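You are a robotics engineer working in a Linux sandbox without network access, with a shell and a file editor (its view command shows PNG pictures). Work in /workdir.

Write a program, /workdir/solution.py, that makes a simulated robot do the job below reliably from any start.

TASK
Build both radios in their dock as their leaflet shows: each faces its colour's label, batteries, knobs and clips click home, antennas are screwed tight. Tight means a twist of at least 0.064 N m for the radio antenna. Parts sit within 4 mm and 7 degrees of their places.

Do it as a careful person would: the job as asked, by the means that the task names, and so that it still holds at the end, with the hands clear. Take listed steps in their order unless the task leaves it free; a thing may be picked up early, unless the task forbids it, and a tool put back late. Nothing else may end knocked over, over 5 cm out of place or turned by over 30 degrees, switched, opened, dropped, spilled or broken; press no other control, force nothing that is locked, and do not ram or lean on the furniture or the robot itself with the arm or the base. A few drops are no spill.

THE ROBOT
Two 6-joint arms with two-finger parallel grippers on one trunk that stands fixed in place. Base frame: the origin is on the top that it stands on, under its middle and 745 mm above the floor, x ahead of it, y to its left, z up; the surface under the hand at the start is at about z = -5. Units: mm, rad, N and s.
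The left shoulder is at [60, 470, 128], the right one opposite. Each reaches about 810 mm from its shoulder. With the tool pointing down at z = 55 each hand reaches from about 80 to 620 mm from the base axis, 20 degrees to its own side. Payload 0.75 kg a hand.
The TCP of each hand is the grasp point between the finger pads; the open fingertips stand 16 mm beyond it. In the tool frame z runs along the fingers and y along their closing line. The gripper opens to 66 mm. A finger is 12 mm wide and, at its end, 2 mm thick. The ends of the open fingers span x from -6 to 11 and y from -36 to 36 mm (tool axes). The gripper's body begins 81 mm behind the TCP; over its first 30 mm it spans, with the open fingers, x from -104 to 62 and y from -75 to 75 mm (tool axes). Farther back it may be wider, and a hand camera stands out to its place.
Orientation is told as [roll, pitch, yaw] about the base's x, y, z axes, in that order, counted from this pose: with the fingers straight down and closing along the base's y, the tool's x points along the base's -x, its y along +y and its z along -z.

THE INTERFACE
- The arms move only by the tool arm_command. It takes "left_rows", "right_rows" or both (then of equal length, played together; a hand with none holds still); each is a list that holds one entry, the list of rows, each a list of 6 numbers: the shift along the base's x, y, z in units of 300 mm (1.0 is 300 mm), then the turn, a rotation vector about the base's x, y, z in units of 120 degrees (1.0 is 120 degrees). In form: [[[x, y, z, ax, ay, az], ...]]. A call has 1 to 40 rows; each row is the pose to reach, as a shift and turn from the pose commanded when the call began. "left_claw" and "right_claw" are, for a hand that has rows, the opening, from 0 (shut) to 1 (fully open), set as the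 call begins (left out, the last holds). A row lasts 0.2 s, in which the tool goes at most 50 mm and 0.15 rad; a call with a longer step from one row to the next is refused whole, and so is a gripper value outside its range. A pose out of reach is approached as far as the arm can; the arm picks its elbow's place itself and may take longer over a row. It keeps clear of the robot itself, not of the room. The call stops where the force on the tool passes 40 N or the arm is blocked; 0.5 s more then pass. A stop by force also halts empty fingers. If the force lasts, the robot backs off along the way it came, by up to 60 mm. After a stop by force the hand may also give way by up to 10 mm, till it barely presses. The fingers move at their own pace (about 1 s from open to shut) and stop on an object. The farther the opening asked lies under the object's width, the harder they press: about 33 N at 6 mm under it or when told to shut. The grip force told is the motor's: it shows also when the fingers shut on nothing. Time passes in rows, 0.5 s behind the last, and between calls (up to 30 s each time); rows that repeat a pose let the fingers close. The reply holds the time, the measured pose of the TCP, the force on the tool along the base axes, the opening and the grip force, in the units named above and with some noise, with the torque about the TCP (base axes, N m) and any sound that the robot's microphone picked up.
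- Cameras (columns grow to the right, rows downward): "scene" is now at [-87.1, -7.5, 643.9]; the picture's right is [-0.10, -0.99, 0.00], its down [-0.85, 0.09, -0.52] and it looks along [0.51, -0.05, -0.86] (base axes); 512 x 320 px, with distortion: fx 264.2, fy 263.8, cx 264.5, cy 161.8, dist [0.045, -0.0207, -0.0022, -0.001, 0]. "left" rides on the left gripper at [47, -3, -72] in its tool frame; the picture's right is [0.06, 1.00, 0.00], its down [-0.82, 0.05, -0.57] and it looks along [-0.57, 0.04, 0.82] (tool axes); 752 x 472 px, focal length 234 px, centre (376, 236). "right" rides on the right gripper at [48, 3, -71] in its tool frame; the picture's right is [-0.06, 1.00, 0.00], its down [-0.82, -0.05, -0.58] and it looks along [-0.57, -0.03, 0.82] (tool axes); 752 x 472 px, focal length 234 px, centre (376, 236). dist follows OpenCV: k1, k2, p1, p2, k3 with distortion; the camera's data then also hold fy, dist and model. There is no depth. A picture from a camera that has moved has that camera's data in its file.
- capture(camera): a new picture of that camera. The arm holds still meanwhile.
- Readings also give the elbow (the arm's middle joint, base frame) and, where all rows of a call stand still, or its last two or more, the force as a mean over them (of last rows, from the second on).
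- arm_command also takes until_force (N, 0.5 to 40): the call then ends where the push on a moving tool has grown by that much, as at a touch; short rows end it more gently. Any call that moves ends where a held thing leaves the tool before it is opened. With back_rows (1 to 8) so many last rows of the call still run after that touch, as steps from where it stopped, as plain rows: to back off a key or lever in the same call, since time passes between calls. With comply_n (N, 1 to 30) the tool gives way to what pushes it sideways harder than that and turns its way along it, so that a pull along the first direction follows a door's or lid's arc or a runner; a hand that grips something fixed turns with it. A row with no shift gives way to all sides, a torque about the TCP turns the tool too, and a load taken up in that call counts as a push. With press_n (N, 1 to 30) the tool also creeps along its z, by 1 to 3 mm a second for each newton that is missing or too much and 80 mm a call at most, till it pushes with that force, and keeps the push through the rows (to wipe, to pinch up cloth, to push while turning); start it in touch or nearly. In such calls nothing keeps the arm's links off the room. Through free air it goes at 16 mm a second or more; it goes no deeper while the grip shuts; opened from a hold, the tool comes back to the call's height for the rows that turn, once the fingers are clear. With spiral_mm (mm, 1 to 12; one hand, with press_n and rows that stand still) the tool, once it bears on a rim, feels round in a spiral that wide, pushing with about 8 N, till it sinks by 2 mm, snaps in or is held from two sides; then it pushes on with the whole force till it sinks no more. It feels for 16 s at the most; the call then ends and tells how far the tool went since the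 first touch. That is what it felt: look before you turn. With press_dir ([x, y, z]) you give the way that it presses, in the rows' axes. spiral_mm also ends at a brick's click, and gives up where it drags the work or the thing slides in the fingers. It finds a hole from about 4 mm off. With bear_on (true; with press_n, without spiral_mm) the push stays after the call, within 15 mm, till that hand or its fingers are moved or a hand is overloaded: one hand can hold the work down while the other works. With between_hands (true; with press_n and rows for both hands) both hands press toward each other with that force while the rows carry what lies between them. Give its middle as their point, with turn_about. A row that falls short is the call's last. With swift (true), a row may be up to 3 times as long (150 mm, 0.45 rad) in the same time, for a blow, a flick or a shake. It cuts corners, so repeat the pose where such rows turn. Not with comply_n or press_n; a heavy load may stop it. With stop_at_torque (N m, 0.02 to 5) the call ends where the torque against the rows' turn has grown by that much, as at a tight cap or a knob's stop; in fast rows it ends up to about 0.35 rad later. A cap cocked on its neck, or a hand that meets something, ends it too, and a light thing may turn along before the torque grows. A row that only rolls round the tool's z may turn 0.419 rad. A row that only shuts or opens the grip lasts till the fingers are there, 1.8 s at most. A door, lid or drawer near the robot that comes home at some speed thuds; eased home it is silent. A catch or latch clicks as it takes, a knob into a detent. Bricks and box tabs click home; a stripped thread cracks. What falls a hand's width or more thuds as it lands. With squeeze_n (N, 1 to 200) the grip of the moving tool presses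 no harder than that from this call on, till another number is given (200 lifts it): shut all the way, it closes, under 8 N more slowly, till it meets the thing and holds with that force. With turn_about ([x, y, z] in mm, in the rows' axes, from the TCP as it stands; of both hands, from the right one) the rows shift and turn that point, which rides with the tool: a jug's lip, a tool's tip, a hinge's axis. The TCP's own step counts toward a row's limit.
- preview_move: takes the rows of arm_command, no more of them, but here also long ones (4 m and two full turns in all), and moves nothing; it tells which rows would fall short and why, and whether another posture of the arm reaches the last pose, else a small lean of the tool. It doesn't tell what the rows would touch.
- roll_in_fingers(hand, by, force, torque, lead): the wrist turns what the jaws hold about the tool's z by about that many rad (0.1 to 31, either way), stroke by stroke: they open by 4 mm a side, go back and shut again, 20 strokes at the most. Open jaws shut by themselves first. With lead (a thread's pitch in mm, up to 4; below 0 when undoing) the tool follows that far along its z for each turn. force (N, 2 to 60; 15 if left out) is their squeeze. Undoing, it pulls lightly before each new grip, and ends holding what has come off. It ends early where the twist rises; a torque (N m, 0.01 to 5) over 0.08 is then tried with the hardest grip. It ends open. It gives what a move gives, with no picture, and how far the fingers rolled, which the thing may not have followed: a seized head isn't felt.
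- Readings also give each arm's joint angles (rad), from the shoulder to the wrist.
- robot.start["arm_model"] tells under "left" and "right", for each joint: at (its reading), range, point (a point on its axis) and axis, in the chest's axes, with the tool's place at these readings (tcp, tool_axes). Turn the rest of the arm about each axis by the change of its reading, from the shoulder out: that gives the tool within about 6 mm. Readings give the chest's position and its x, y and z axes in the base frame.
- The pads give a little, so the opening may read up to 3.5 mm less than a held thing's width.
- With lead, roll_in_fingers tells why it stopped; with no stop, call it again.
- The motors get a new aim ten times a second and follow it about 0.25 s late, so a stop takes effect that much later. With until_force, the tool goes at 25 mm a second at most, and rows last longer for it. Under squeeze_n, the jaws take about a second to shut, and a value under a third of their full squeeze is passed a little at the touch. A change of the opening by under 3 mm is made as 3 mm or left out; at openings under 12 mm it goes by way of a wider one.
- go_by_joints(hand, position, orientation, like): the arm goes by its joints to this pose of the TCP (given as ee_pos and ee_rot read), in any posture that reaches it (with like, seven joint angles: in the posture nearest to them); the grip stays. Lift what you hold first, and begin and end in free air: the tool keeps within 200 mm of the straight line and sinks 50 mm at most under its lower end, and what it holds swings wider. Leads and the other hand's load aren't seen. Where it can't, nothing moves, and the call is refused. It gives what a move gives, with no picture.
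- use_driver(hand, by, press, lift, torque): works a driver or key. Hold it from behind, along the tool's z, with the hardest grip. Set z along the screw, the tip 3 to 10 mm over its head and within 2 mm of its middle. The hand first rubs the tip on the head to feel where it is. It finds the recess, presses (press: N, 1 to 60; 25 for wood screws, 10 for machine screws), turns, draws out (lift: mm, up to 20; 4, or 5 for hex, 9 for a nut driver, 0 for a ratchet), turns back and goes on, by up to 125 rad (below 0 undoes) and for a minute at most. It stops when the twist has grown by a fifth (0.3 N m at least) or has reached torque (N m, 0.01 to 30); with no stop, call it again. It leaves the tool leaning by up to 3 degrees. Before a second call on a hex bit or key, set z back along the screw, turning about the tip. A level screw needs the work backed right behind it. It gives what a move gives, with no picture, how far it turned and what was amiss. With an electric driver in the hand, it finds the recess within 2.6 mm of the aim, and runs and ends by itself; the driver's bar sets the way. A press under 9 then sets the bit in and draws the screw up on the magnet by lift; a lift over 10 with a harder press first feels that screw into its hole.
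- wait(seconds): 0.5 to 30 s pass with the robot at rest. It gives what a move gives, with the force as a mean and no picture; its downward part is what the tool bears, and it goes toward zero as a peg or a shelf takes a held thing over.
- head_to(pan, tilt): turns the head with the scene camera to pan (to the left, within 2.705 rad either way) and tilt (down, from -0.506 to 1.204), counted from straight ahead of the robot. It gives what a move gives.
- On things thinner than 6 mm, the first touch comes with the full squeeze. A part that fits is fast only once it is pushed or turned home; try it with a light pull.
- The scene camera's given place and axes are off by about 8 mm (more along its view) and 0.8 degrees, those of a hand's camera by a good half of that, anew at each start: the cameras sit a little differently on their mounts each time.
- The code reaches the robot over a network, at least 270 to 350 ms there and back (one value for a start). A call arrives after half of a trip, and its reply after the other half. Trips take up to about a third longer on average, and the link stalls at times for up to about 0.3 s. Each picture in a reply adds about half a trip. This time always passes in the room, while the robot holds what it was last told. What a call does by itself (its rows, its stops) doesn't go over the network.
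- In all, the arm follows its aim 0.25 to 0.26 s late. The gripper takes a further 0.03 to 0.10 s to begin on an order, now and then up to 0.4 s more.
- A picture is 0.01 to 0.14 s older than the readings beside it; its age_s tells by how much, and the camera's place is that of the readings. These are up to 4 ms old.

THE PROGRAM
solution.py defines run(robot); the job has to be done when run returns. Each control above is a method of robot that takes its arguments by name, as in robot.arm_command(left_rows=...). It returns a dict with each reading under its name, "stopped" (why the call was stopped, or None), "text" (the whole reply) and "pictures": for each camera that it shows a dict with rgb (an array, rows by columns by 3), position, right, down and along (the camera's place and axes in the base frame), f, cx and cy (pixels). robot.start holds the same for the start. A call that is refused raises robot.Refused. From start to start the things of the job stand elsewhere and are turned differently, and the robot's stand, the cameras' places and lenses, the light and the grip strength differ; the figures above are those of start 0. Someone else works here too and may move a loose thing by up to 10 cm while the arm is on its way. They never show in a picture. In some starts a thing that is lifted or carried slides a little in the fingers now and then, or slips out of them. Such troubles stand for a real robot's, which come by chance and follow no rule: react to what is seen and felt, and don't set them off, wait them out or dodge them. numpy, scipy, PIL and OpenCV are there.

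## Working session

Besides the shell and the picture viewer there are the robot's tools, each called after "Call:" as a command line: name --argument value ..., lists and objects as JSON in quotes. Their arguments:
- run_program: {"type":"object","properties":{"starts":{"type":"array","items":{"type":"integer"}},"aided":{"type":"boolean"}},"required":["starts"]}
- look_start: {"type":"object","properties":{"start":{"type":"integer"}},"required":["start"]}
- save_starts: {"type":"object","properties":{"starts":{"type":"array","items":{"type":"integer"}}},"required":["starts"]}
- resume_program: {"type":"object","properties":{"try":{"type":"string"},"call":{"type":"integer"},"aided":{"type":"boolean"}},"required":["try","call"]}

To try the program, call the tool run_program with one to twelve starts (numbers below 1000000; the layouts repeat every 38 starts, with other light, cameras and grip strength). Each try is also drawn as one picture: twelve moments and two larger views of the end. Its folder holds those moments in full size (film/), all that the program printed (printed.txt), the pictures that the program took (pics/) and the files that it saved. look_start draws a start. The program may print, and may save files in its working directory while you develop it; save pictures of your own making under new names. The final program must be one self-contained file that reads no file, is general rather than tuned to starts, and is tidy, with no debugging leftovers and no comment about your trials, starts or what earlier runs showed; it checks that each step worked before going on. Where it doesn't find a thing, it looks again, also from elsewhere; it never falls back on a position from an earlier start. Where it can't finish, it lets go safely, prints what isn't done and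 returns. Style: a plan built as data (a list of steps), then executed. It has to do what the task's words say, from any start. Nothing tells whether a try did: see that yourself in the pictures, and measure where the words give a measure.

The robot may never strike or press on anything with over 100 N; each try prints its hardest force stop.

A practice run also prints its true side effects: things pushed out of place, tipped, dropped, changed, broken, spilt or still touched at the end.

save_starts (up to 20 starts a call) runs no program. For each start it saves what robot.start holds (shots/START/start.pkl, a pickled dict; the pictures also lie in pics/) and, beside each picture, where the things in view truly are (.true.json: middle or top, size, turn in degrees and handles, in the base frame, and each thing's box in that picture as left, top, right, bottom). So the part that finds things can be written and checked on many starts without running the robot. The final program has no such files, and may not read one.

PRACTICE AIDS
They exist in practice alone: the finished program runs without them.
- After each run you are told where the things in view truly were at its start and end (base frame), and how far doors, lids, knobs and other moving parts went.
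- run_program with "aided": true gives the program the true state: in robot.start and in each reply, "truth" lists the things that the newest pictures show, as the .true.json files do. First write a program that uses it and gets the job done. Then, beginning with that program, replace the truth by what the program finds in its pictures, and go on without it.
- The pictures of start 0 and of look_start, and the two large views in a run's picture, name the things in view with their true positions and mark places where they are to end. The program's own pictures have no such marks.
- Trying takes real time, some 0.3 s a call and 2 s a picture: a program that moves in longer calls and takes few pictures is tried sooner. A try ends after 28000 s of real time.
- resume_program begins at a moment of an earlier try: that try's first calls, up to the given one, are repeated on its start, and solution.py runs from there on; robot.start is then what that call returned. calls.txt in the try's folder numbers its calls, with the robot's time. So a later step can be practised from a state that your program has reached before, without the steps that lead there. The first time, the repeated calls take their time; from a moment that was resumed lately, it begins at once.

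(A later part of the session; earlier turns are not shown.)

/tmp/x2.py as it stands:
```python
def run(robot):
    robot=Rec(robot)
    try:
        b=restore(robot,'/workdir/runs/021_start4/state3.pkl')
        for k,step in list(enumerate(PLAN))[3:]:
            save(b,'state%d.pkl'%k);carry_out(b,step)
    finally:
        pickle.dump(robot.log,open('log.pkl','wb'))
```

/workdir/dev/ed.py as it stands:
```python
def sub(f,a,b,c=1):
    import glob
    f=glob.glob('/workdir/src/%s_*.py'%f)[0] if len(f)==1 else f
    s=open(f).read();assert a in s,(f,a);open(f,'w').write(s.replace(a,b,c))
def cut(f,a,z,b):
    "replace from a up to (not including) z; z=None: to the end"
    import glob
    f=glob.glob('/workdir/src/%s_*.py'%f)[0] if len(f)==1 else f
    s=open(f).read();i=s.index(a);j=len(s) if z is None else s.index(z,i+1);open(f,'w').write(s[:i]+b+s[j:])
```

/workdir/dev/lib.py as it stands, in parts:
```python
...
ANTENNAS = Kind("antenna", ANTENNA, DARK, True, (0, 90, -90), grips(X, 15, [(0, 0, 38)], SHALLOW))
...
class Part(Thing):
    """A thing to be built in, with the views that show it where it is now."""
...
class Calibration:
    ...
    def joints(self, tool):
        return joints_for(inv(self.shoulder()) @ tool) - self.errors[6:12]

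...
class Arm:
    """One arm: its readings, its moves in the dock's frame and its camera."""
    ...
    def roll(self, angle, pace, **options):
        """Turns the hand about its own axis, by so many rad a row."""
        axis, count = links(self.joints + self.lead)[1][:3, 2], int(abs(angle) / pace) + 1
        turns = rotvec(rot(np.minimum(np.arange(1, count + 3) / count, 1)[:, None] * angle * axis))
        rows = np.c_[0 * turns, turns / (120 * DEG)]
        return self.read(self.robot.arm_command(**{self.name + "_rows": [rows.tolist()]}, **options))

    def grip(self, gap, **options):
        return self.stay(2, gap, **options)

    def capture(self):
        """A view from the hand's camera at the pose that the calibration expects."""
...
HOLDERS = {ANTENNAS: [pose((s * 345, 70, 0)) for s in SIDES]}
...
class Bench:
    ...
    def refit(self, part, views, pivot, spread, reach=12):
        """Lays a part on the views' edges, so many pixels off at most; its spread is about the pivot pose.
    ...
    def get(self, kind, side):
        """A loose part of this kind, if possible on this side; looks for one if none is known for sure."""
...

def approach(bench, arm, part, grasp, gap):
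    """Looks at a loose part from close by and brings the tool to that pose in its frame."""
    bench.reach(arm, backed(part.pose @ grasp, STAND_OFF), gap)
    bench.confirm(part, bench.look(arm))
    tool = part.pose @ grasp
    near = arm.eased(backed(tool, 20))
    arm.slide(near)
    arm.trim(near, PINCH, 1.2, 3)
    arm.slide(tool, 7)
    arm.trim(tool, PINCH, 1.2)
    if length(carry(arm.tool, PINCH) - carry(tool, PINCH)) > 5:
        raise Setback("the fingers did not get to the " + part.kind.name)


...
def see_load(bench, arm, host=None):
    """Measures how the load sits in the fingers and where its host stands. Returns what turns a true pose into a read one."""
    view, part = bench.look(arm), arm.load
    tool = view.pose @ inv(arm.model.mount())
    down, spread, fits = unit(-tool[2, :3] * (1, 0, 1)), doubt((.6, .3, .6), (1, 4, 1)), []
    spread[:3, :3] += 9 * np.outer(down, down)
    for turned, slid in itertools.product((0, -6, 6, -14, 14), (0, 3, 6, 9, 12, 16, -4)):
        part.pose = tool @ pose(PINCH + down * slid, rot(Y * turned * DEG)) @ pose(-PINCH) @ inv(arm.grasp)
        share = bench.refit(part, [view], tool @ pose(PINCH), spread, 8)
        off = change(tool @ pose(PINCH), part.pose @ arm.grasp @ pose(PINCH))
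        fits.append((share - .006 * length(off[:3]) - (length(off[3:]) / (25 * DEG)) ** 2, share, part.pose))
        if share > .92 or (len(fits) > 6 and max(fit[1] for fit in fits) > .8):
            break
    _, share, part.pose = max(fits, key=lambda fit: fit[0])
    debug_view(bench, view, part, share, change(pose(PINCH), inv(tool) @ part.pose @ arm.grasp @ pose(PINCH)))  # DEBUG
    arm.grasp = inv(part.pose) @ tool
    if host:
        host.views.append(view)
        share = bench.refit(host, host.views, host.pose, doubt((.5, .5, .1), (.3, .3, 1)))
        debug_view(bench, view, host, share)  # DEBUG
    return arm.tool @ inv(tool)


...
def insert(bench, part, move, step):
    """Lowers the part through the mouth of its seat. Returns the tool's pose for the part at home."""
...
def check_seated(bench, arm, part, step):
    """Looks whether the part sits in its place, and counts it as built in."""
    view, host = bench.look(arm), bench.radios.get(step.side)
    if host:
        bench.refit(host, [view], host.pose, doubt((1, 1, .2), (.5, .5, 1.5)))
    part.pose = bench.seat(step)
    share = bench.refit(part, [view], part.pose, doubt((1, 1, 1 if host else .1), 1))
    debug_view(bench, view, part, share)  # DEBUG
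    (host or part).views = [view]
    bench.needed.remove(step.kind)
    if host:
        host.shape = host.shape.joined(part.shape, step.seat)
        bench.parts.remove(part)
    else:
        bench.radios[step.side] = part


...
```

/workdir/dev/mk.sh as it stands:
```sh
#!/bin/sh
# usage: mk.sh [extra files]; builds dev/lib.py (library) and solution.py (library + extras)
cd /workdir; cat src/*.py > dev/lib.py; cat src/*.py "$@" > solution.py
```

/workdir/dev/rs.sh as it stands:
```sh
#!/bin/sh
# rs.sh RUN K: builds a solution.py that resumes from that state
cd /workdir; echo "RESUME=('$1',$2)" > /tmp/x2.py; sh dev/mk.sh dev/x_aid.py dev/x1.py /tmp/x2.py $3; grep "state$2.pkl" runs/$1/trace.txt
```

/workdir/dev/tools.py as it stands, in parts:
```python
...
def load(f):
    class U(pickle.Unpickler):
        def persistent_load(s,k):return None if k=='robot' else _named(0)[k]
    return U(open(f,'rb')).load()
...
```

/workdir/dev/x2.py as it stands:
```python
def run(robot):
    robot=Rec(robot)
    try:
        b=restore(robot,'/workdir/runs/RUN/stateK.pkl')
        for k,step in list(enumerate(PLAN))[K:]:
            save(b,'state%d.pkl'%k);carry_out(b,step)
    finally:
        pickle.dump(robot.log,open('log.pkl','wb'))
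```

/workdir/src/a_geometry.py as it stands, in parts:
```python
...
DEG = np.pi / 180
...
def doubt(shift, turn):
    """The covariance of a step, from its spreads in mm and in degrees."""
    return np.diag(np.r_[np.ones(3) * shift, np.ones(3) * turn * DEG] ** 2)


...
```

```bash
cd /workdir && cat dev/x_aid.py dev/x1.py dev/tools.py dev/t_det.py dev/t_plan.py dev/vs.py; ls runs | tail -40
```

```text
import pickle
np.set_printoptions(precision=1,suppress=True,linewidth=200)
class Rec:
    """Wraps the robot, logs calls."""
    def __init__(s,r): s._r=r;s.start=r.start;s.Refused=r.Refused;s.log=[('start',{},r.start)]
    def __getattr__(s,n):
        def f(**kw):
            o=getattr(s._r,n)(**kw);s.log.append((n,kw,o))
            x=[l for l in o.get('text','').split('\n') if l and not l.startswith(('left','right','chest','head','time_s'))]
            if x and n!='capture':trace('  [%d %s]'%(len(s.log)-1,n),' | '.join(x)[:300])
            return o
        return f
def true_dock(T):
    A=sorted([t['centre'] for t in T if 'antenna' in t['name']],key=lambda c:-c[1]);A=np.array(A,float)
    R=rot(swing(X,unit((A[-1]-A[0])*(1,1,0))));return pose((A[0]+A[-1])/2-R@(0,70,42.5),R)
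HALF={'body':59,'battery':39,'clip':34,'grey':11,'red':8.5,'antenna':42.5,'leaflet':132.5}
def true_pose(t,dock):
    h=[v for k,v in HALF.items() if k in t['name']]
    return inv(dock)@pose(t['centre'],rot(Z*t['yaw']*DEG)@rot(X*t['tilt']*DEG))@pose(-Z*(h[0] if h else 0))
KN={'yellow radio body':YELLOW_BODY,'blue radio body':BLUE_BODY,'battery pack':BATTERIES,'belt clip':CLIPS,'grey channel knob':GREY_KNOBS,'red volume knob':RED_KNOBS,'radio antenna':ANTENNAS}
def use_truth(b):
    T=[]
    for n,kw,o in b.robot.log:
        for t in o.get('truth') or []:
            if not any(t['name']==u['name'] and length(np.subtract(t['centre'],u['centre']))<14 for u in T):T.append(t)
    b.D=true_dock(T)
    b.scenery[-2:]=[Thing(LEAFLET,true_pose(t,b.D)) for t in T if 'leaf' in t['name']]
    b.parts=[Part(KN[t['name']],true_pose(t,b.D)) for t in T if t['name'] in KN]
    for p in b.parts:p.views=[v for v in b.views if v.shows(p.middle[None])[0] and length(v.eye-p.middle)<400]
def tell(b,part):
    T=[t for t in b.robot.log[-1][2].get('truth') or [] if KN.get(t['name']) is part.kind]
    if T:
        t=min(T,key=lambda t:length(true_pose(t,b.D)[:3,3]-part.pose[:3,3]))
        trace('   truth',part.kind.name,true_pose(t,b.D)[:3,3],'tilt',t['tilt'],'rv',rotvec(true_pose(t,b.D)[:3,:3])/DEG,'| est',part.pose[:3,3],rotvec(part.pose[:3,:3])/DEG if not part.kind.round else part.pose[:3,2]/DEG)
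import sys,types
_m=types.ModuleType('lib');_m.__dict__.update({k:v for k,v in globals().items() if not k.startswith('__')});sys.modules['lib']=_m
for _v in list(_m.__dict__.values()):
    if isinstance(_v,type) and _v.__module__ in('<run_path>','__main__'):_v.__module__='lib'
def _named(robot):
    d={k:v for k,v in _m.__dict__.items() if isinstance(v,(Shape,Thing,Kind))};d.update({'STAND%d'%i:t for i,t in enumerate(STANDS)});d['robot']=robot;return d
def save(b,name):
    ids={id(v):k for k,v in _named(b.robot).items()}
    class P(pickle.Pickler):
        def persistent_id(s,o):return ids.get(id(o))
    with open(name,'wb') as f:P(f).dump((b,b.robot.start))
    trace('saved',name,'at call',len(b.robot.log)-1)
def restore(robot,name):
    class U(pickle.Unpickler):
        def persistent_load(s,k):return _named(robot)[k]
    b,robot.start=U(open(name,'rb')).load();return b
def nearest_truth(b,o,kind,at):
    T=[t for t in o.get('truth') or [] if KN.get(t['name']) is kind]
    return min(T,key=lambda t:length(true_pose(t,b.D)[:3,3]-at)) if T and hasattr(b,'D') else None
def debug_view(b,v,part,share,step=None):
    n=len(b.robot.log)-1;t=nearest_truth(b,b.robot.log[-1][2],part.kind,part.pose[:3,3]);o=['  #%d'%n,part.kind.name,'%.2f'%share]
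    if step is not None:o+=['moved',step*[1,1,1,57,57,57]]
    if t:
        P=true_pose(t,b.D);m=part.kind.shape.middle*Z;o+=['true',carry(P,m)-part.pose[:3,:3]@m,'err',carry(part.pose,m)-carry(P,m),'tilt %d/%.0f'%(t['tilt'],np.arccos(part.pose[2,2]*.999999)/DEG)]
    trace(*o)
    z=2
    if getattr(debug_view,'n',0)!=n:debug_view.im=cv2.resize(v.rgb[:400,126:626,::-1],None,fx=z,fy=z,interpolation=cv2.INTER_CUBIC)
    debug_view.n=n;im=debug_view.im
    for p in (v.project(v.outline(part,b.things())[0])+.5-(126,0))*z-.5:cv2.circle(im,(int(p[0]*8),int(p[1]*8)),5,(0,255,0),-1,cv2.LINE_AA,3)
    cv2.imwrite('v%04d.jpg'%n,im)
def debug_truth(b,arm,step):
    t=nearest_truth(b,b.robot.capture(camera=arm.name),step.kind,b.seat(step)[:3,3])
    if t:trace('     true',true_pose(t,b.D)[:3,3],t['yaw'],t['tilt'])
def debug_guess(b,p,ok):
    if not hasattr(b,'D'):
        T=[t for n,kw,o in b.robot.log for t in o.get('truth') or []]
        if T:b.D=true_dock(T)
    o=['  found' if ok else '     rejected',p.kind.name,p.middle,'%.2f/%.2f'%p.score,'tilt %.0f'%(np.arccos(p.pose[2,2]*.99999)/DEG)]+(['hole %.2f'%hole_on_top(p)] if p.kind in KNOBS else [])
    T=[t for n,kw,r in b.robot.log[-60:] for t in r.get('truth') or [] if KN.get(t['name']) is p.kind]
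    if T:o+=['err %.1f'%min(length(carry(inv(b.D),t['centre'])-p.middle) for t in T)]
    if ok or p.score[0]>.6:trace(*o)
def _gs(v):return {k:x for k,x in v.__dict__.items() if k not in('tone','white')}|{'blurred':{}}
View.__getstate__=_gs
def steps(b,k0):
    import time
    for k,step in list(enumerate(PLAN))[k0:]:
        trace('cpu',time.process_time());save(b,'state%d.pkl'%k);r=carry_out(b,step)
        if r:print('FAILED',k,r);break
def run(robot):
    robot=Rec(robot)
    try:
        if RESUME:steps(restore(robot,'/workdir/runs/%s/state%d.pkl'%RESUME),RESUME[1])
        else:b=Bench(robot,[s.kind for s in PLAN]);b.find_bearings();b.survey();steps(b,0)
    finally:
        pickle.dump(robot.log,open('log.pkl','wb'))
RESUME=None
import sys,pickle,json,glob,time
sys.path.insert(0,'/workdir/dev')
from lib import *
import lib
from mont import mont
from tab import truth
np.set_printoptions(precision=2,suppress=True,linewidth=200)
def draw(v,things,z=2,bx=None,tag=None,col=(0,255,0),others=()):
    bx=bx or (0,0,v.rgb.shape[1],v.rgb.shape[0])
    im=cv2.warpAffine(v.rgb[...,::-1].copy(),np.array([[z,0,-bx[0]*z+(z-1)/2],[0,z,-bx[1]*z+(z-1)/2]],float),(int((bx[2]-bx[0])*z),int((bx[3]-bx[1])*z)),flags=cv2.INTER_CUBIC)
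    if things:
        for p in (v.project(v.outlines(things,others)[0])+.5-bx[:2])*z-.5:cv2.circle(im,(int(p[0]*8),int(p[1]*8)),5,col,-1,cv2.LINE_AA,3)
    if tag is not None: cv2.putText(im,str(tag),(3,14),0,.5,(0,0,255),1)
    return im
def around(v,p,r):
    u=v.project(np.array(p)[None])[0];return (int(u[0])-r,int(u[1])-r,int(u[0])+r,int(u[1])+r)
def show(ims,cols,name='a'):cv2.imwrite(f'/workdir/pics/{name}.png',mont(ims,cols))
def true_dock(T):
    A=sorted([t['centre'] for t in T if 'antenna' in t['name']],key=lambda c:-c[1]);A=np.array(A,float)
    R=rot(swing(X,unit((A[-1]-A[0])*(1,1,0))));return pose((A[0]+A[-1])/2-R@(0,70,42.5),R)
HALF={'body':59,'battery':39,'clip':34,'grey':11,'red':8.5,'antenna':42.5,'leaflet':132.5}
def true_pose(t,dock):
    h=[v for k,v in HALF.items() if k in t['name']]
    return inv(dock)@pose(t['centre'],rot(Z*t['yaw']*DEG)@rot(X*t['tilt']*DEG))@pose(-Z*(h[0] if h else 0))
class Fake:
    def __init__(s,start):s.start=start
    def capture(s,**k):return s.next
    def arm_command(s,**k):return s.start
def rebuild(run,upto=18):
    L=pickle.load(open(f'/workdir/runs/{run}/log.pkl','rb'));r=Fake(L[0][2]);b=Bench(r);b.truth={}
    for n,kw,o in L:
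        if len(b.views)>=upto:break
        for t in o.get('truth') or []:b.truth[t['name'],tuple(np.round(np.array(t['centre'])/1))]=t
        r.next=o
        if n=='capture':
            if kw['camera']=='scene':b.find_bearings()
            else:
                a=b.arms[kw['camera']=='right'];b.look(a);vs=[v for v in b.views if v.arm is a]
                if len(vs)==9:b.see_fingers(a,vs)
        else:
            for a in b.arms:a.read(o)
    T=[]
    for l in b.leaflets:place_leaflet(l,b.views)
    for t in b.truth.values():
        if not any(t['name']==u['name'] and length(np.subtract(t['centre'],u['centre']))<14 for u in T):T.append(t)
    b.truth=T;b.D=true_dock(T)
    return b
KN={'yellow radio body':YELLOW_BODY,'blue radio body':BLUE_BODY,'battery pack':BATTERIES,'belt clip':CLIPS,'grey channel knob':GREY_KNOBS,'red volume knob':RED_KNOBS,'radio antenna':ANTENNAS}
def true_bench(s):
    st=pickle.load(open(f'/workdir/shots/{s}/start.pkl','rb'));b=Bench(Fake(st));T=truth(s);D=true_dock(T)
    b.scenery+=[Thing(TRUNK,inv(D))]+[Thing(ARM_BASE,inv(D)@a.shoulder) for a in b.arms]
    for l,t in zip(b.leaflets,[t for t in T if 'leaf' in t['name']]):l.pose=true_pose(t,D)
    for a in b.arms:a.model=Calibration(inv(D)@a.shoulder,a.mount);a.joints=a.rest
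    b.parts=[Part(KN[t['name']],true_pose(t,D)) for t in T if t['name'] in KN]
    return b
def _named(robot):
    d={k:v for k,v in lib.__dict__.items() if isinstance(v,(Shape,Thing,Kind))};d.update({'STAND%d'%i:t for i,t in enumerate(STANDS)});return d
def cached(run):
    import os
    f='/tmp/bench_%s.pkl'%run
    if not os.path.exists(f):
        b=rebuild(run);ids={id(v):k for k,v in _named(0).items()};b.robot.next=None
        for v in b.views:v.blurred={}
        class P(pickle.Pickler):
            def persistent_id(s,o):return ids.get(id(o))
        with open(f,'wb') as h:P(h).dump(b)
    class U(pickle.Unpickler):
        def persistent_load(s,k):return _named(0)[k]
    return U(open(f,'rb')).load()
RUNS=['012_start0','012_start5','021_start4']+['024_start%d'%s for s in (3,7,13,14,15,17,20,26,34,37)]
class Replay:
    class Refused(Exception):pass
    def __init__(s,run):s.L=pickle.load(open(f'/workdir/runs/{run}/log.pkl','rb'));s.start=s.L[0][2];s.i=0
    def __getattr__(s,n):
        def f(**kw):
            s.i+=1;assert s.L[s.i][0]==n,(s.i,n,s.L[s.i][0]);return s.L[s.i][2]
        return f
def _gs(v):return {k:x for k,x in v.__dict__.items() if k not in('tone','white')}|{'blurred':{}}
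View.__getstate__=_gs
def dump(o,f):
    ids={id(v):k for k,v in _named(0).items()}
    class P(pickle.Pickler):
        def persistent_id(s,o):return 'robot' if isinstance(o,(Replay,)) else ids.get(id(o))
    with open(f,'wb') as h:P(h).dump(o)
def load(f):
    class U(pickle.Unpickler):
        def persistent_load(s,k):return None if k=='robot' else _named(0)[k]
    return U(open(f,'rb')).load()
lib.trace=lib.debug_view=lib.debug_guess=lib.debug_truth=lambda *a:0
from tools import *
import os
def judge(p):
    T=[t for t in b.truth if KN.get(t['name']) is p.kind];t=min(T,key=lambda t:length(carry(inv(b.D),t['centre'])-p.middle));P=true_pose(t,b.D)
    e=length(carry(inv(b.D),t['centre'])-p.middle);a=np.degrees(np.arccos(abs(P[:3,2]@p.pose[:3,2])*.99999)) if p.kind.round else length(change(P,p.pose)[3:])/DEG
    return '%s %s'%(p.kind.name[:2],'/'.join('%d'%(100*s) for s in np.atleast_1d(p.score)))+(' !e%.0f a%.0f'%(e,a) if e>2.5 or a>7 else '')
G=[]
lib.trace=lambda *a:G.append(a[1]) if a[0]=='  guess' else 0
for run in RUNS[int(sys.argv[1])::2] if len(sys.argv[1])==1 else sys.argv[1:]:
    b=cached(run);b.needed=[s.kind for s in PLAN];t0=time.time();G.clear()
    if os.environ.get('TL'):b.scenery[-2:]=[Thing(LEAFLET,true_pose(t,b.D)) for t in b.truth if 'leaf' in t['name']]
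    b.detect(b.views)
    rest=sorted([p for p in G if p not in b.parts],key=lambda p:-np.atleast_1d(p.score)[0])[:int(os.environ.get('N',2))]
    print(run[9:],'|'.join(judge(p) for p in b.parts),'MISSING'*bool(b.missing()),*[k.name[:2] for k in b.missing()],'REJ','|'.join(judge(p) for p in rest),'%ds'%(time.time()-t0),flush=True)
    pickle.dump([(p.kind.name,p.pose,[b.views.index(v) for v in p.views]) for p in b.parts],open('/tmp/parts_%s.pkl'%run,'wb'))
from tools import *
SEAT=[(BATTERIES,(0,10,26)),(GREY_KNOBS,(0,-9,110)),(RED_KNOBS,(19.3,-9,110)),(CLIPS,(0,13,49)),(ANTENNAS,(-19.3,-9,110))]
for s in map(int,sys.argv[1:]):
    b=true_bench(s);t0=time.time();o=[];R={}
    for kind,side,seat in [(YELLOW_BODY,-1,None),(BLUE_BODY,1,None)]+[(k,sd,st) for k,st in SEAT for sd in SIDES]:
        c=[p for p in b.parts if p.kind is kind]
        if not c:o.append(kind.name[:2]+'?');continue
        p=max(c,key=lambda p:p.middle[0]*side)
        goal=pose((50*side,0,20)) if seat is None else R[side].pose@pose(seat)
        d=kind.name[:2]+':'
        for n in range(6):
            m=next_move(b,p,goal)
            if m is None:d+='NONE(%d,%d)'%tuple(p.middle[:2]);break
            if n==0:d+='%d'%m.cost
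            d+=m.arm.name[0].upper();p.pose=m.end
            if m.last:break
        p.pose=goal
        if seat is None:R[side]=p
        else:R[side].shape=R[side].shape.joined(p.shape,seat);b.parts.remove(p)
        o.append(d)
    print(s,' '.join(o),'%ds'%(time.time()-t0),flush=True)
import sys,cv2
sys.path.insert(0,'/workdir/dev')
from mont import mont
import os
r=sys.argv[1];n=sys.argv[2:];x0,y0,x1,y1=eval(os.environ.get('BOX','300,180,720,520'));c=min(len(n),3 if len(n)!=4 else 2);s=min(1,1300/(x1-x0)/c)
ims=[]
for k in n:
    im=cv2.resize(cv2.imread('/workdir/runs/%s/v%04d.jpg'%(r,int(k)))[y0:y1,x0:x1],None,fx=s,fy=s,interpolation=cv2.INTER_AREA);cv2.putText(im,k,(3,14),0,.5,(0,0,255),1);ims.append(im)
cv2.imwrite('/workdir/pics/a.png',mont(ims,c))
002_start1
012_start0
012_start5
021_start4
024_start13
024_start14
024_start15
024_start17
024_start20
024_start26
024_start3
024_start34
024_start37
024_start7
025_start2
025_start5
```

```bash
cd /workdir && cat > /tmp/e.py <<'E'
import sys;sys.path.insert(0,'dev')
from ed import *
sub('i','''        host.views.append(view)
        share = bench.refit(host, host.views, host.pose, doubt((.5, .5, .1), (.3, .3, 1)))
''','''        share = bench.refit(host, [view], host.pose, PLAY_IN_DOCK)
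''')
sub('i','''        if host:
            host.views = []
''','')
sub('i','def approach(','PLAY_IN_DOCK = doubt((1, 1, .1), (.8, .6, 1.2))\n\n\ndef approach(')
sub('j','doubt((1, 1, .2), (.5, .5, 1.5))','PLAY_IN_DOCK')
E
python /tmp/e.py
cat > /tmp/x3.py <<'E'
_restore=restore
def restore(robot,name):
    b=_restore(robot,name)
    b.parts=[p for p in b.parts if p.kind is not ANTENNAS]+[Part(ANTENNAS,h) for h in HOLDERS[ANTENNAS]]
    return b
E
sh dev/rs.sh 025_start5 10 /tmp/x3.py; tail -30 runs/025_start5/trace.txt | cut -c1-200
```

```text
saved state10.pkl at call 504
  [461 arm_command] heard: snap
  pressed 28 snap (-0.4 0.1 0.4 1.7 1 -0.5) (2.9 -9.1 25.3)
  #465 clip 0.71 true (-50.9 11.8 69.5) err (-0.1 0.2 -0.2) tilt 0/0
cpu 76.54
saved state9.pkl at call 465
== clip 1 right 41.24 (325 -32 7) (0 0 1) lean [27, 45] (30, 42, 0.5)
  #468 clip 1.00 true (372.1 -8.6 -6.8) err (0.5 1 0.5) tilt 72/72
  confirm 0.95 90.25 
  gripped 29.0 (0.6 0 -1.6 0.1 -0.4 0)
  #476 clip 0.93 moved (0.3 0.1 0.3 -0.2 -0.2 0.2) true (323.9 -42.6 40.5) err (-0.3 0.1 1.8) tilt 1/1
  parked (-1.7 0.2 1.1 0.2 0 0.1) (-5.1 -0.6 14.2)
== clip 1 right 21.93 last (0 0 1) lean [0, 1] (30, 42, 3.0)
  #484 clip 0.97 true (323.1 -31.3 6.5) err (0.9 0.1 0.6) tilt 0/0
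  confirm 0.96 50.84 
  gripped 29.0 (0 0 1 0.1 0 0)
  #492 clip 1.00 moved (0.5 0 -1.1 -0.1 -0.4 0.1) true (51.6 21.4 99.5) err (-0.4 0.5 -0.5) tilt 1/0
  #492 blue body 0.75 true (49.1 -0.6 19.5) err (0.1 0.2 0.6) tilt 0/1
  #494 clip 0.95 moved (0 0.1 0 0.1 0.3 0) true (48.1 15.5 87.5) err (-0.4 0 0) tilt 1/1
  #494 blue body 0.77 true (49 -0.5 19.5) err (0 0 0.6) tilt 0/0
  entered (-2.9 1 1.6) (0.6 1 1.7)
  lowered (-2 0.5 1.5 0.3 0.5 0.1) (3.1 4.8 4.4)
  pressed 12  (-1.2 0.9 0.9 0.6 0.2 0) (-2.5 -3.7 12.9)
  [500 arm_command] heard: snap
  pressed 20 snap (-0.9 1 0.2 0.6 0.1 0) (-2 -2.6 21.6)
  #504 clip 0.73 true (48.7 12.7 69.5) err (-0.1 0.3 -0.3) tilt 0/0
cpu 78.72
saved state10.pkl at call 504
  found antenna (-393.4 -180.9 -7.3) 0.60/0.84 tilt 90 err 260.4
!! there is no way to take the antenna
!! there is no way to take the antenna
```

Call:
resume_program --try "025_start5" --call 504 --aided true

```text
start 5: the program ran to its end; ended at 1387 s after 156 calls; force stops 0; side effects: none; picture: runs/026_start5/film.png
truly, at the start (base frame, mm): yellow radio body middle [437.0, 197.0, 62.0], turned -18.0 degrees; blue radio body middle [361.0, -205.0, 62.0], turned 43.0 degrees; battery pack middle [400.0, -39.0, 11.0], turned -42.0 degrees; grey channel knob middle [431.0, 271.0, 10.0], turned 45.0 degrees; red volume knob middle [190.0, 152.0, 0.0], turned -94.0 degrees; belt clip middle [416.0, 80.0, 7.0], turned 33.0 degrees; radio antenna middle [404.0, 329.0, 46.0], turned -97.0 degrees; battery pack middle [347.0, -315.0, 42.0], turned 40.0 degrees; grey channel knob middle [156.0, -344.0, 10.0], turned -26.0 degrees; red volume knob middle [385.0, 9.0, 12.0], turned -61.0 degrees; belt clip middle [270.0, -362.0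, 7.0], turned 111.0 degrees; radio antenna middle [321.0, -356.0, 46.0], turned -97.0 degrees; radio leaflet middle [549.0, -313.0, 126.0], turned -93.0 degrees; sauce pump leaflet middle [632.0, 180.0, 126.0], turned -97.0 degrees
truly, at the end (base frame, mm): yellow radio body middle [299.0, 45.0, 82.0], turned -95.0 degrees; blue radio body middle [287.0, -54.0, 82.0], turned -96.0 degrees; battery pack middle [311.0, 44.0, 88.0], turned -96.0 degrees; grey channel knob middle [290.0, 44.0, 144.0], turned 158.0 degrees; red volume knob middle [288.0, 26.0, 142.0], turned -23.0 degrees; belt clip middle [312.0, 44.0, 107.0], turned -96.0 degrees; radio antenna middle [292.0, 64.0, 176.0], turned -150.0 degrees; battery pack middle [297.0, -55.0, 88.0], turned -96.0 degrees; grey channel knob middle [278.0, -55.0, 144.0], turned -66.0 degrees; red volume knob middle [276.0, -73.0, 142.0], turned -151.0 degrees; belt clip middle [300.0, -56.0, 107.0], turned -96.0 degrees; radio antenna middle [280.0, -35.0, 176.0], turned -82.0 degrees; twin radio dock middle [293.0, -5.0, 24.0], turned -97.0 degrees; white parts board middle [303.0, -6.0, 29.0], turned -97.0 degrees; radio leaflet middle [549.0, -313.0, 126.0], turned -93.0 degrees; sauce pump leaflet middle [632.0, 180.0, 126.0], turned -97.0 degrees
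```

```bash
cd /workdir && cat runs/026_start5/trace.txt | cut -c1-260; cat runs/026_start5/printed.txt | head
```

```text
cpu 1.02
saved state10.pkl at call 0
== antenna -1 left 6.23 last (0 0 1) lean [0, 0] (15, 27, 0.0)
  #3 antenna 0.87 true (-345 70 0) err (-0.5 0.4 0) tilt 0/0
  confirm 0.94 48.94 
  gripped 13.6 (0.7 0 -1.8 0 -0.1 0)
  #10 antenna 0.95 moved (0.1 0.2 -0.4 -0.9 1.6 0) true (-67.5 -7.5 165) err (0.4 0.2 0.5) tilt 2/2
  #10 yellow body 0.78 true (-51.8 -1.2 19.5) err (0.8 -0.2 0.7) tilt 0/0
  #12 antenna 0.95 moved (0.1 0.1 -0.2 0 -0.1 0) true (-70.7 -9.5 148) err (0.5 0.2 0.3) tilt 1/0
  #12 yellow body 0.79 true (-51.9 -1.2 19.5) err (0.8 -0.1 0.7) tilt 0/1
  entered (0.4 1 3) (3.4 -3.2 10.2)
  lowered (0.1 1.2 2.9 0.5 -0.5 0) (1.9 -1.3 12)
  stroke 0 5.39 twist -0.003 None (-4 6.6 0.1) (1.5 0.9 -0.6) 13.8 
     true (-68.2 -9.6 133) -106.0 1
  stroke 1 10.78 twist 0.038 None (-0.6 1.2 0.5) (0.3 0.7 -1.1) 13.8 
     true (-69.4 -9.4 131) -56.0 0
trim 4 (-0.2 -0.2 0.5) (-0.7 -0.8 -0.5)
  stroke 2 16.18 twist 0.012 None (-0.5 -1.3 0) (-0.7 0.6 -0.4) 13.8 
     true (-70.4 -9.6 130) -6.0 0
trim 4 (-0.7 -0.4 -0.4) (-0.6 -0.8 -0.4)
  [51 arm_command] stopped in row 13 (left hand): the torque grew by the amount asked; the commanded pose is now the measured one
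  stroke 3 19.01 twist -0.110 stopped in row 13 (left hand): the torque grew by the amount asked; the commanded pose is now the measured one (0.2 -1.3 6) (-1.2 -0.8 0.5) 13.3 
     true (-66 -7.7 130) -155.0 1
trim 5 (-0.2 -0.2 -0.4) (0.2 -0.2 -0.2)
  [62 arm_command] stopped in row 3 (left hand): the torque grew by the amount asked; the commanded pose is now the measured one
  stroke 4 19.16 twist -0.099 stopped in row 3 (left hand): the torque grew by the amount asked; the commanded pose is now the measured one (-1.6 3.7 0.7) (-1 0.4 0.6) 13.8 
     true (-68.5 -9.3 130) -147.0 0
  [69 arm_command] stopped in row 3 (left hand): the torque grew by the amount asked; the commanded pose is now the measured one
  stroke 5 19.43 twist -0.123 stopped in row 3 (left hand): the torque grew by the amount asked; the commanded pose is now the measured one (0.6 -1.6 1.4) (1.3 1 0.7) 13.8 
     true (-68.5 -9.3 130) -150.0 0
  #74 antenna 0.97 true (-69.1 -9.3 130) err (1.2 -0.7 0.7) tilt 0/1
cpu 2.64
saved state11.pkl at call 74
== antenna 1 right 6.91 last (0 0 1) lean [0, 0] (15, 27, 0.0)
  #77 antenna 0.83 true (345 69.8 0) err (-0.6 0.8 0) tilt 0/0
  confirm 0.94 46.68 
  gripped 13.6 (0.1 0 -0.2 0.1 0 0)
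  #86 antenna 0.83 moved (-0.3 0.1 0.6 0.8 -1.2 0) true (32.2 -9.1 158) err (-1.2 1.6 -1.1) tilt 1/2
  #86 blue body 0.80 true (48.1 -0.8 19.5) err (0.2 0.5 0.6) tilt 0/1
  #88 antenna 0.86 moved (-0.1 0 -0.1 0 0.1 0) true (31.3 -9.9 145) err (-1.1 1.3 -0.5) tilt 1/1
  #88 blue body 0.82 true (48.1 -0.8 19.5) err (0.1 0.4 0.6) tilt 0/1
  entered (-1.2 -1.2 6.7) (4.4 7.5 4.4)
  entered (-1.8 -1 6.7) (1.2 4.4 10.3)
trim 5 (-0.7 -0.1 -0.3) (-0.4 -0.1 -0.1)
  entered (0.6 -1.2 2) (2.2 4.2 5.4)
  lowered (-0.1 -1 1.9 0.2 0.1 -0.1) (-0.3 -0.7 9.2)
trim 4 (0.6 0.2 -1.2) (0.2 -0.5 0.1)
  stroke 0 5.39 twist 0.023 None (-5.4 -9 -0.1) (0.5 2.6 1.6) 13.8 
     true (30.3 -6 133) -35.0 1
  stroke 1 10.79 twist 0.038 None (2.3 3.3 0) (0.1 1 0.5) 13.8 
     true (30.2 -8.4 133) 15.0 0
  stroke 2 16.19 twist 0.039 None (-1.3 -1.6 -0.6) (-0.2 0.6 -0.2) 13.8 
     true (29.2 -8.6 130) 66.0 0
  [131 arm_command] stopped in row 13 (right hand): the torque grew by the amount asked; the commanded pose is now the measured one
  stroke 3 18.92 twist -0.143 stopped in row 13 (right hand): the torque grew by the amount asked; the commanded pose is now the measured one (2 3 0.1) (2.1 -0.7 2.7) 13.8 
     true (31.4 -10.3 135) -74.0 0
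trim 5 (0.4 0.2 -1.5) (-0.8 0.5 -1.1)
  [143 arm_command] stopped in row 3 (right hand): the torque grew by the amount asked; the commanded pose is now the measured one
  stroke 4 19.07 twist -0.156 stopped in row 3 (right hand): the torque grew by the amount asked; the commanded pose is now the measured one (-2.1 -3.7 0.3) (-0.4 0.9 0.2) 13.8 
     true (30.3 -9.4 130) -77.0 0
  [151 arm_command] stopped in row 3 (right hand): the torque grew by the amount asked; the commanded pose is now the measured one
  stroke 5 19.26 twist -0.077 stopped in row 3 (right hand): the torque grew by the amount asked; the commanded pose is now the measured one (-1.4 -3.5 -0.2) (-0.4 1.7 0.6) 13.1 
     true (32.4 -11.5 130) -82.0 1
  #156 antenna 0.79 true (31.4 -10.1 130) err (-0.7 2.1 0.2) tilt 0/1
```

View /workdir/runs/026_start5/film.png

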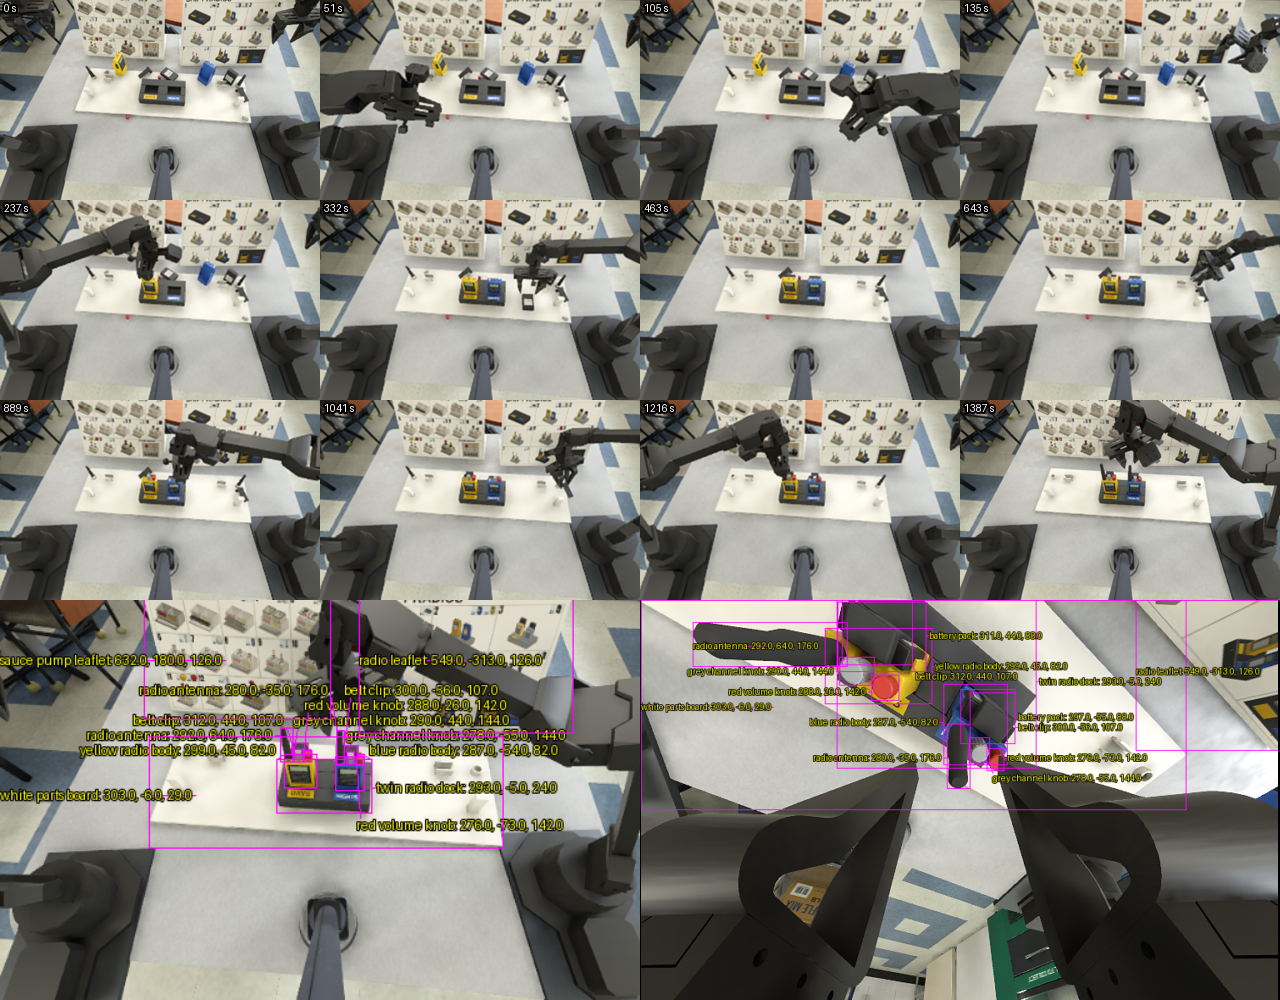

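```bash
cd /workdir && python - <<'E'
import pickle
L=pickle.load(open('runs/026_start5/log.pkl','rb'))
for i,(n,kw,o) in enumerate(L):
    if n=='capture' and o.get('truth') and (40<i<76 or i>120):
        nm='yellow' if i<76 else 'blue'
        B=[t for t in o['truth'] if nm in t['name']]
        A=[t for t in o['truth'] if 'antenna' in t['name']]
        if B:
            a=min(A,key=lambda t:abs(t['centre'][1]-B[0]['centre'][1]-19))
            print(i,B[0]['centre'],B[0]['yaw'],B[0]['tilt'],a['centre'],a['yaw'],a['tilt'],'rel',a['yaw']-B[0]['yaw'])
    elif n=='arm_command' and o['stopped']:print(i,'stop')
print(a)
E
```

```text
42 [298.0, 46.0, 82.0] -97.0 0 [292.0, 66.0, 176.0] -6.0 0 rel 91.0
45 [298.0, 46.0, 82.0] -97.0 0 [292.0, 66.0, 176.0] -6.0 0 rel 91.0
51 stop
52 [300.0, 44.0, 82.0] -96.0 1 [293.0, 62.0, 176.0] -155.0 1 rel -59.0
55 [299.0, 45.0, 82.0] -96.0 0 [292.0, 65.0, 176.0] -156.0 0 rel -60.0
62 stop
63 [299.0, 45.0, 82.0] -95.0 0 [292.0, 64.0, 176.0] -147.0 0 rel -52.0
66 [299.0, 45.0, 82.0] -95.0 0 [292.0, 65.0, 176.0] -147.0 0 rel -52.0
69 stop
70 [299.0, 45.0, 82.0] -95.0 0 [292.0, 64.0, 176.0] -150.0 0 rel -55.0
74 [299.0, 45.0, 82.0] -95.0 0 [292.0, 64.0, 176.0] -150.0 0 rel -55.0
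122 [287.0, -54.0, 82.0] -98.0 0 [280.0, -34.0, 177.0] 15.0 0 rel 113.0
125 [287.0, -54.0, 82.0] -98.0 0 [281.0, -33.0, 176.0] 66.0 0 rel 164.0
128 [287.0, -54.0, 82.0] -98.0 0 [280.0, -34.0, 176.0] 66.0 0 rel 164.0
131 stop
132 [287.0, -54.0, 87.0] -95.0 0 [279.0, -35.0, 181.0] -74.0 0 rel 21.0
135 [287.0, -54.0, 82.0] -96.0 0 [280.0, -34.0, 176.0] -75.0 0 rel 21.0
143 stop
144 [287.0, -54.0, 82.0] -95.0 0 [280.0, -34.0, 176.0] -77.0 0 rel 18.0
147 [287.0, -54.0, 82.0] -95.0 0 [280.0, -35.0, 176.0] -77.0 0 rel 18.0
151 stop
152 [286.0, -55.0, 83.0] -95.0 1 [277.0, -36.0, 176.0] -82.0 1 rel 13.0
156 [287.0, -54.0, 82.0] -96.0 0 [280.0, -35.0, 176.0] -82.0 0 rel 14.0
{'name': 'radio antenna', 'centre': [280.0, -35.0, 176.0], 'size': [15.0, 15.0, 85.0], 'yaw': -82.0, 'tilt': 0, 'foot_top_z': [133.0, 218.0]}
```

```bash
cd /workdir && sed -n '552,570p' runs/026_start5/calls.txt | cut -c1-200; python - <<'E'
import pickle,numpy as np
L=pickle.load(open('runs/026_start5/log.pkl','rb'))
for i in range(49,72):
    n,kw,o=L[i]
    if n=='arm_command':print(i,len(kw['left_rows'][0]),kw.get('left_claw'),o['left_joint angles'] if 'left_joint angles' in o else [k for k in o],o['left_finger_gap'],o['left_finger_force'],o['left_moment'],o['left_wrist_force'])
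E
cat > /tmp/x3.py <<'E'
def run(robot):
    a=Arm(robot,-1);q0=a.joints[5]
    def rep(tag):
        o=robot.capture(camera='left')
        B=[t for t in o['truth'] if 'yellow' in t['name']];A=[t for t in o['truth'] if 'antenna' in t['name']]
        t=min(A,key=lambda t:abs(t['centre'][1]-B[0]['centre'][1]-19))
        print(tag,'q %.1f'%((a.joints[5]-q0)/DEG),'tw %.3f'%a.twist,'rel',t['yaw']-B[0]['yaw'],B[0]['yaw'],t['centre'][2],a.heard)
    a.grip(0,squeeze_n=200)
    a.roll(2.0,.25);rep('a')
    for k in range(16):
        a.roll(.06,.03);rep('f')
    for k in range(8):
        a.roll(-.04,.03);rep('b')
    for k in range(20):
        a.roll(.08,.03);rep('f')
E
sh dev/mk.sh /tmp/x3.py
```

```text
552 1199.7 s arm_command
553 1201.0 s arm_command
554 1202.8 s arm_command
555 1206.3 s arm_command
556 1206.7 s capture
557 1208.3 s arm_command
558 1211.3 s arm_command
559 1211.7 s capture
560 1213.4 s arm_command
561 1214.8 s arm_command
562 1216.1 s arm_command
563 1217.3 s arm_command
564 1218.6 s arm_command
565 1220.4 s arm_command
566 1221.7 s arm_command
567 1222.1 s capture
568 1223.7 s arm_command
569 1225.2 s arm_command
570 1225.5 s capture
49 2 None [1.025, 0.386, 0.0, 1.187, 0.065, 1.599, 2.704] 27.8 0.0 [-0.04, 0.04, 0.01] [2.4, -4.8, 1.8]
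50 2 0.0 [1.025, 0.386, 0.0, 1.187, 0.066, 1.599, 2.704] 13.8 17.3 [-0.12, -0.1, 0.02] [2.4, -0.6, 0.0]
51 24 None [1.023, 0.384, 0.0, 1.187, 0.065, 1.611, -0.129] 13.3 16.1 [0.0, 0.0, -0.11] [0.2, -1.3, 6.0]
53 2 0.42424242424242425 [1.023, 0.384, 0.0, 1.187, 0.063, 1.609, -0.113] 28.3 0.1 [0.07, 0.13, -0.05] [1.3, -1.3, 0.7]
54 11 None [1.023, 0.386, 0.0, 1.176, 0.061, 1.625, 2.697] 28.3 0.1 [0.1, -0.01, -0.06] [-2.3, 4.4, -0.7]
56 3 None [1.014, 0.387, 0.0, 1.19, 0.086, 1.581, 2.69] 28.3 0.0 [0.18, 0.03, 0.02] [4.9, -7.9, 2.0]
57 3 None [1.016, 0.384, 0.0, 1.203, 0.079, 1.587, 2.691] 28.3 0.0 [-0.13, -0.01, -0.01] [5.0, -9.4, 1.3]
58 2 None [1.016, 0.384, 0.0, 1.203, 0.084, 1.597, 2.691] 28.3 0.2 [-0.06, -0.12, 0.01] [-0.8, 1.9, -3.9]
59 2 None [1.016, 0.384, 0.0, 1.189, 0.084, 1.607, 2.691] 28.3 0.1 [-0.09, -0.13, 0.0] [-2.4, 2.4, -3.6]
60 2 None [1.016, 0.384, 0.0, 1.189, 0.084, 1.6, 2.691] 28.3 0.1 [-0.15, -0.05, 0.02] [-0.2, 1.8, -2.5]
61 2 0.0 [1.016, 0.384, 0.0, 1.189, 0.084, 1.604, 2.691] 13.8 16.9 [-0.14, -0.08, 0.03] [-0.8, 3.6, -0.1]
62 24 None [1.012, 0.384, 0.0, 1.189, 0.086, 1.602, 2.545] 13.8 17.2 [-0.21, -0.06, -0.08] [-1.6, 3.7, 0.7]
64 2 0.42424242424242425 [1.012, 0.384, 0.0, 1.189, 0.084, 1.604, 2.56] 27.8 0.0 [0.07, 0.11, -0.03] [-0.5, 1.0, -0.6]
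65 3 None [1.012, 0.384, 0.0, 1.189, 0.084, 1.602, 2.69] 27.8 0.1 [0.07, 0.01, 0.0] [-1.9, 2.8, -1.2]
67 2 None [1.012, 0.384, 0.0, 1.189, 0.089, 1.6, 2.691] 27.8 0.0 [0.18, 0.01, -0.03] [-2.1, 2.7, -0.3]
68 2 0.0 [1.012, 0.386, 0.0, 1.185, 0.089, 1.602, 2.697] 13.8 17.9 [-0.15, -0.11, 0.05] [-4.9, 7.8, -0.8]
69 24 None [1.012, 0.386, 0.0, 1.183, 0.091, 1.597, 2.431] 13.8 17.3 [-0.11, -0.15, -0.11] [0.6, -1.6, 1.4]
71 3 None [1.012, 0.386, 0.0, 1.183, 0.091, 1.599, 2.436] 13.8 17.3 [-0.07, -0.08, -0.12] [0.4, -0.5, 0.5]
```

Call:
resume_program --try "026_start5" --call 554 --aided true

```text
start 5: the program crashed; ended at 1203 s after 0 calls; force stops 0; side effects: tw aerial d is still touched; picture: runs/027_start5/film.png
truly, at the start (base frame, mm): yellow radio body middle [437.0, 197.0, 62.0], turned -18.0 degrees; blue radio body middle [361.0, -205.0, 62.0], turned 43.0 degrees; battery pack middle [400.0, -39.0, 11.0], turned -42.0 degrees; grey channel knob middle [431.0, 271.0, 10.0], turned 45.0 degrees; red volume knob middle [190.0, 152.0, 0.0], turned -94.0 degrees; belt clip middle [416.0, 80.0, 7.0], turned 33.0 degrees; radio antenna middle [404.0, 329.0, 46.0], turned -97.0 degrees; battery pack middle [347.0, -315.0, 42.0], turned 40.0 degrees; grey channel knob middle [156.0, -344.0, 10.0], turned -26.0 degrees; red volume knob middle [385.0, 9.0, 12.0], turned -61.0 degrees; belt clip middle [270.0, -362.0, 7.0], turned 111.0 degrees; radio antenna middle [321.0, -356.0, 46.0], turned -97.0 degrees; radio leaflet middle [549.0, -313.0, 126.0], turned -93.0 degrees; sauce pump leaflet middle [632.0, 180.0, 126.0], turned -97.0 degrees
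truly, at the end (base frame, mm): yellow radio body middle [298.0, 46.0, 82.0], turned -97.0 degrees; blue radio body middle [287.0, -53.0, 82.0], turned -97.0 degrees; grey channel knob middle [289.0, 46.0, 144.0], turned 156.0 degrees; red volume knob middle [287.0, 28.0, 142.0], turned -25.0 degrees; belt clip middle [311.0, 44.0, 107.0], turned -98.0 degrees; radio antenna middle [291.0, 66.0, 176.0], turned -6.0 degrees; battery pack middle [297.0, -54.0, 88.0], turned -97.0 degrees; grey channel knob middle [278.0, -53.0, 144.0], turned -68.0 degrees; red volume knob middle [275.0, -72.0, 142.0], turned -153.0 degrees; belt clip middle [300.0, -55.0, 107.0], turned -98.0 degrees; radio antenna middle [321.0, -356.0, 46.0], turned -97.0 degrees; twin radio dock middle [293.0, -5.0, 24.0], turned -97.0 degrees; white parts board middle [303.0, -6.0, 29.0], turned -97.0 degrees; sauce pump leaflet middle [632.0, 180.0, 126.0], turned -97.0 degrees; radio leaflet middle [549.0, -313.0, 126.0], turned -93.0 degrees
Traceback (most recent call last):
  File "solution.py", line 1683, in run
    a=Arm(robot,-1);q0=a.joints[5]
  File "solution.py", line 652, in __init__
    self.mount = inv(self.shoulder @ links(self.joints)[1]) @ camera_pose(robot.start["pictures"][self.name])
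                                                                          ~~~~~~~~~~~~~~~~~~~~~~~^^^^^^^^^^^
KeyError: 'left'
```

```bash
cd /workdir && sed -i 's/^    a=Arm(robot,-1);/    robot.start["pictures"]=robot.capture(camera="left")["pictures"];a=Arm(robot,-1);/' /tmp/x3.py && sh dev/mk.sh /tmp/x3.py
```

```text
(no output)
```

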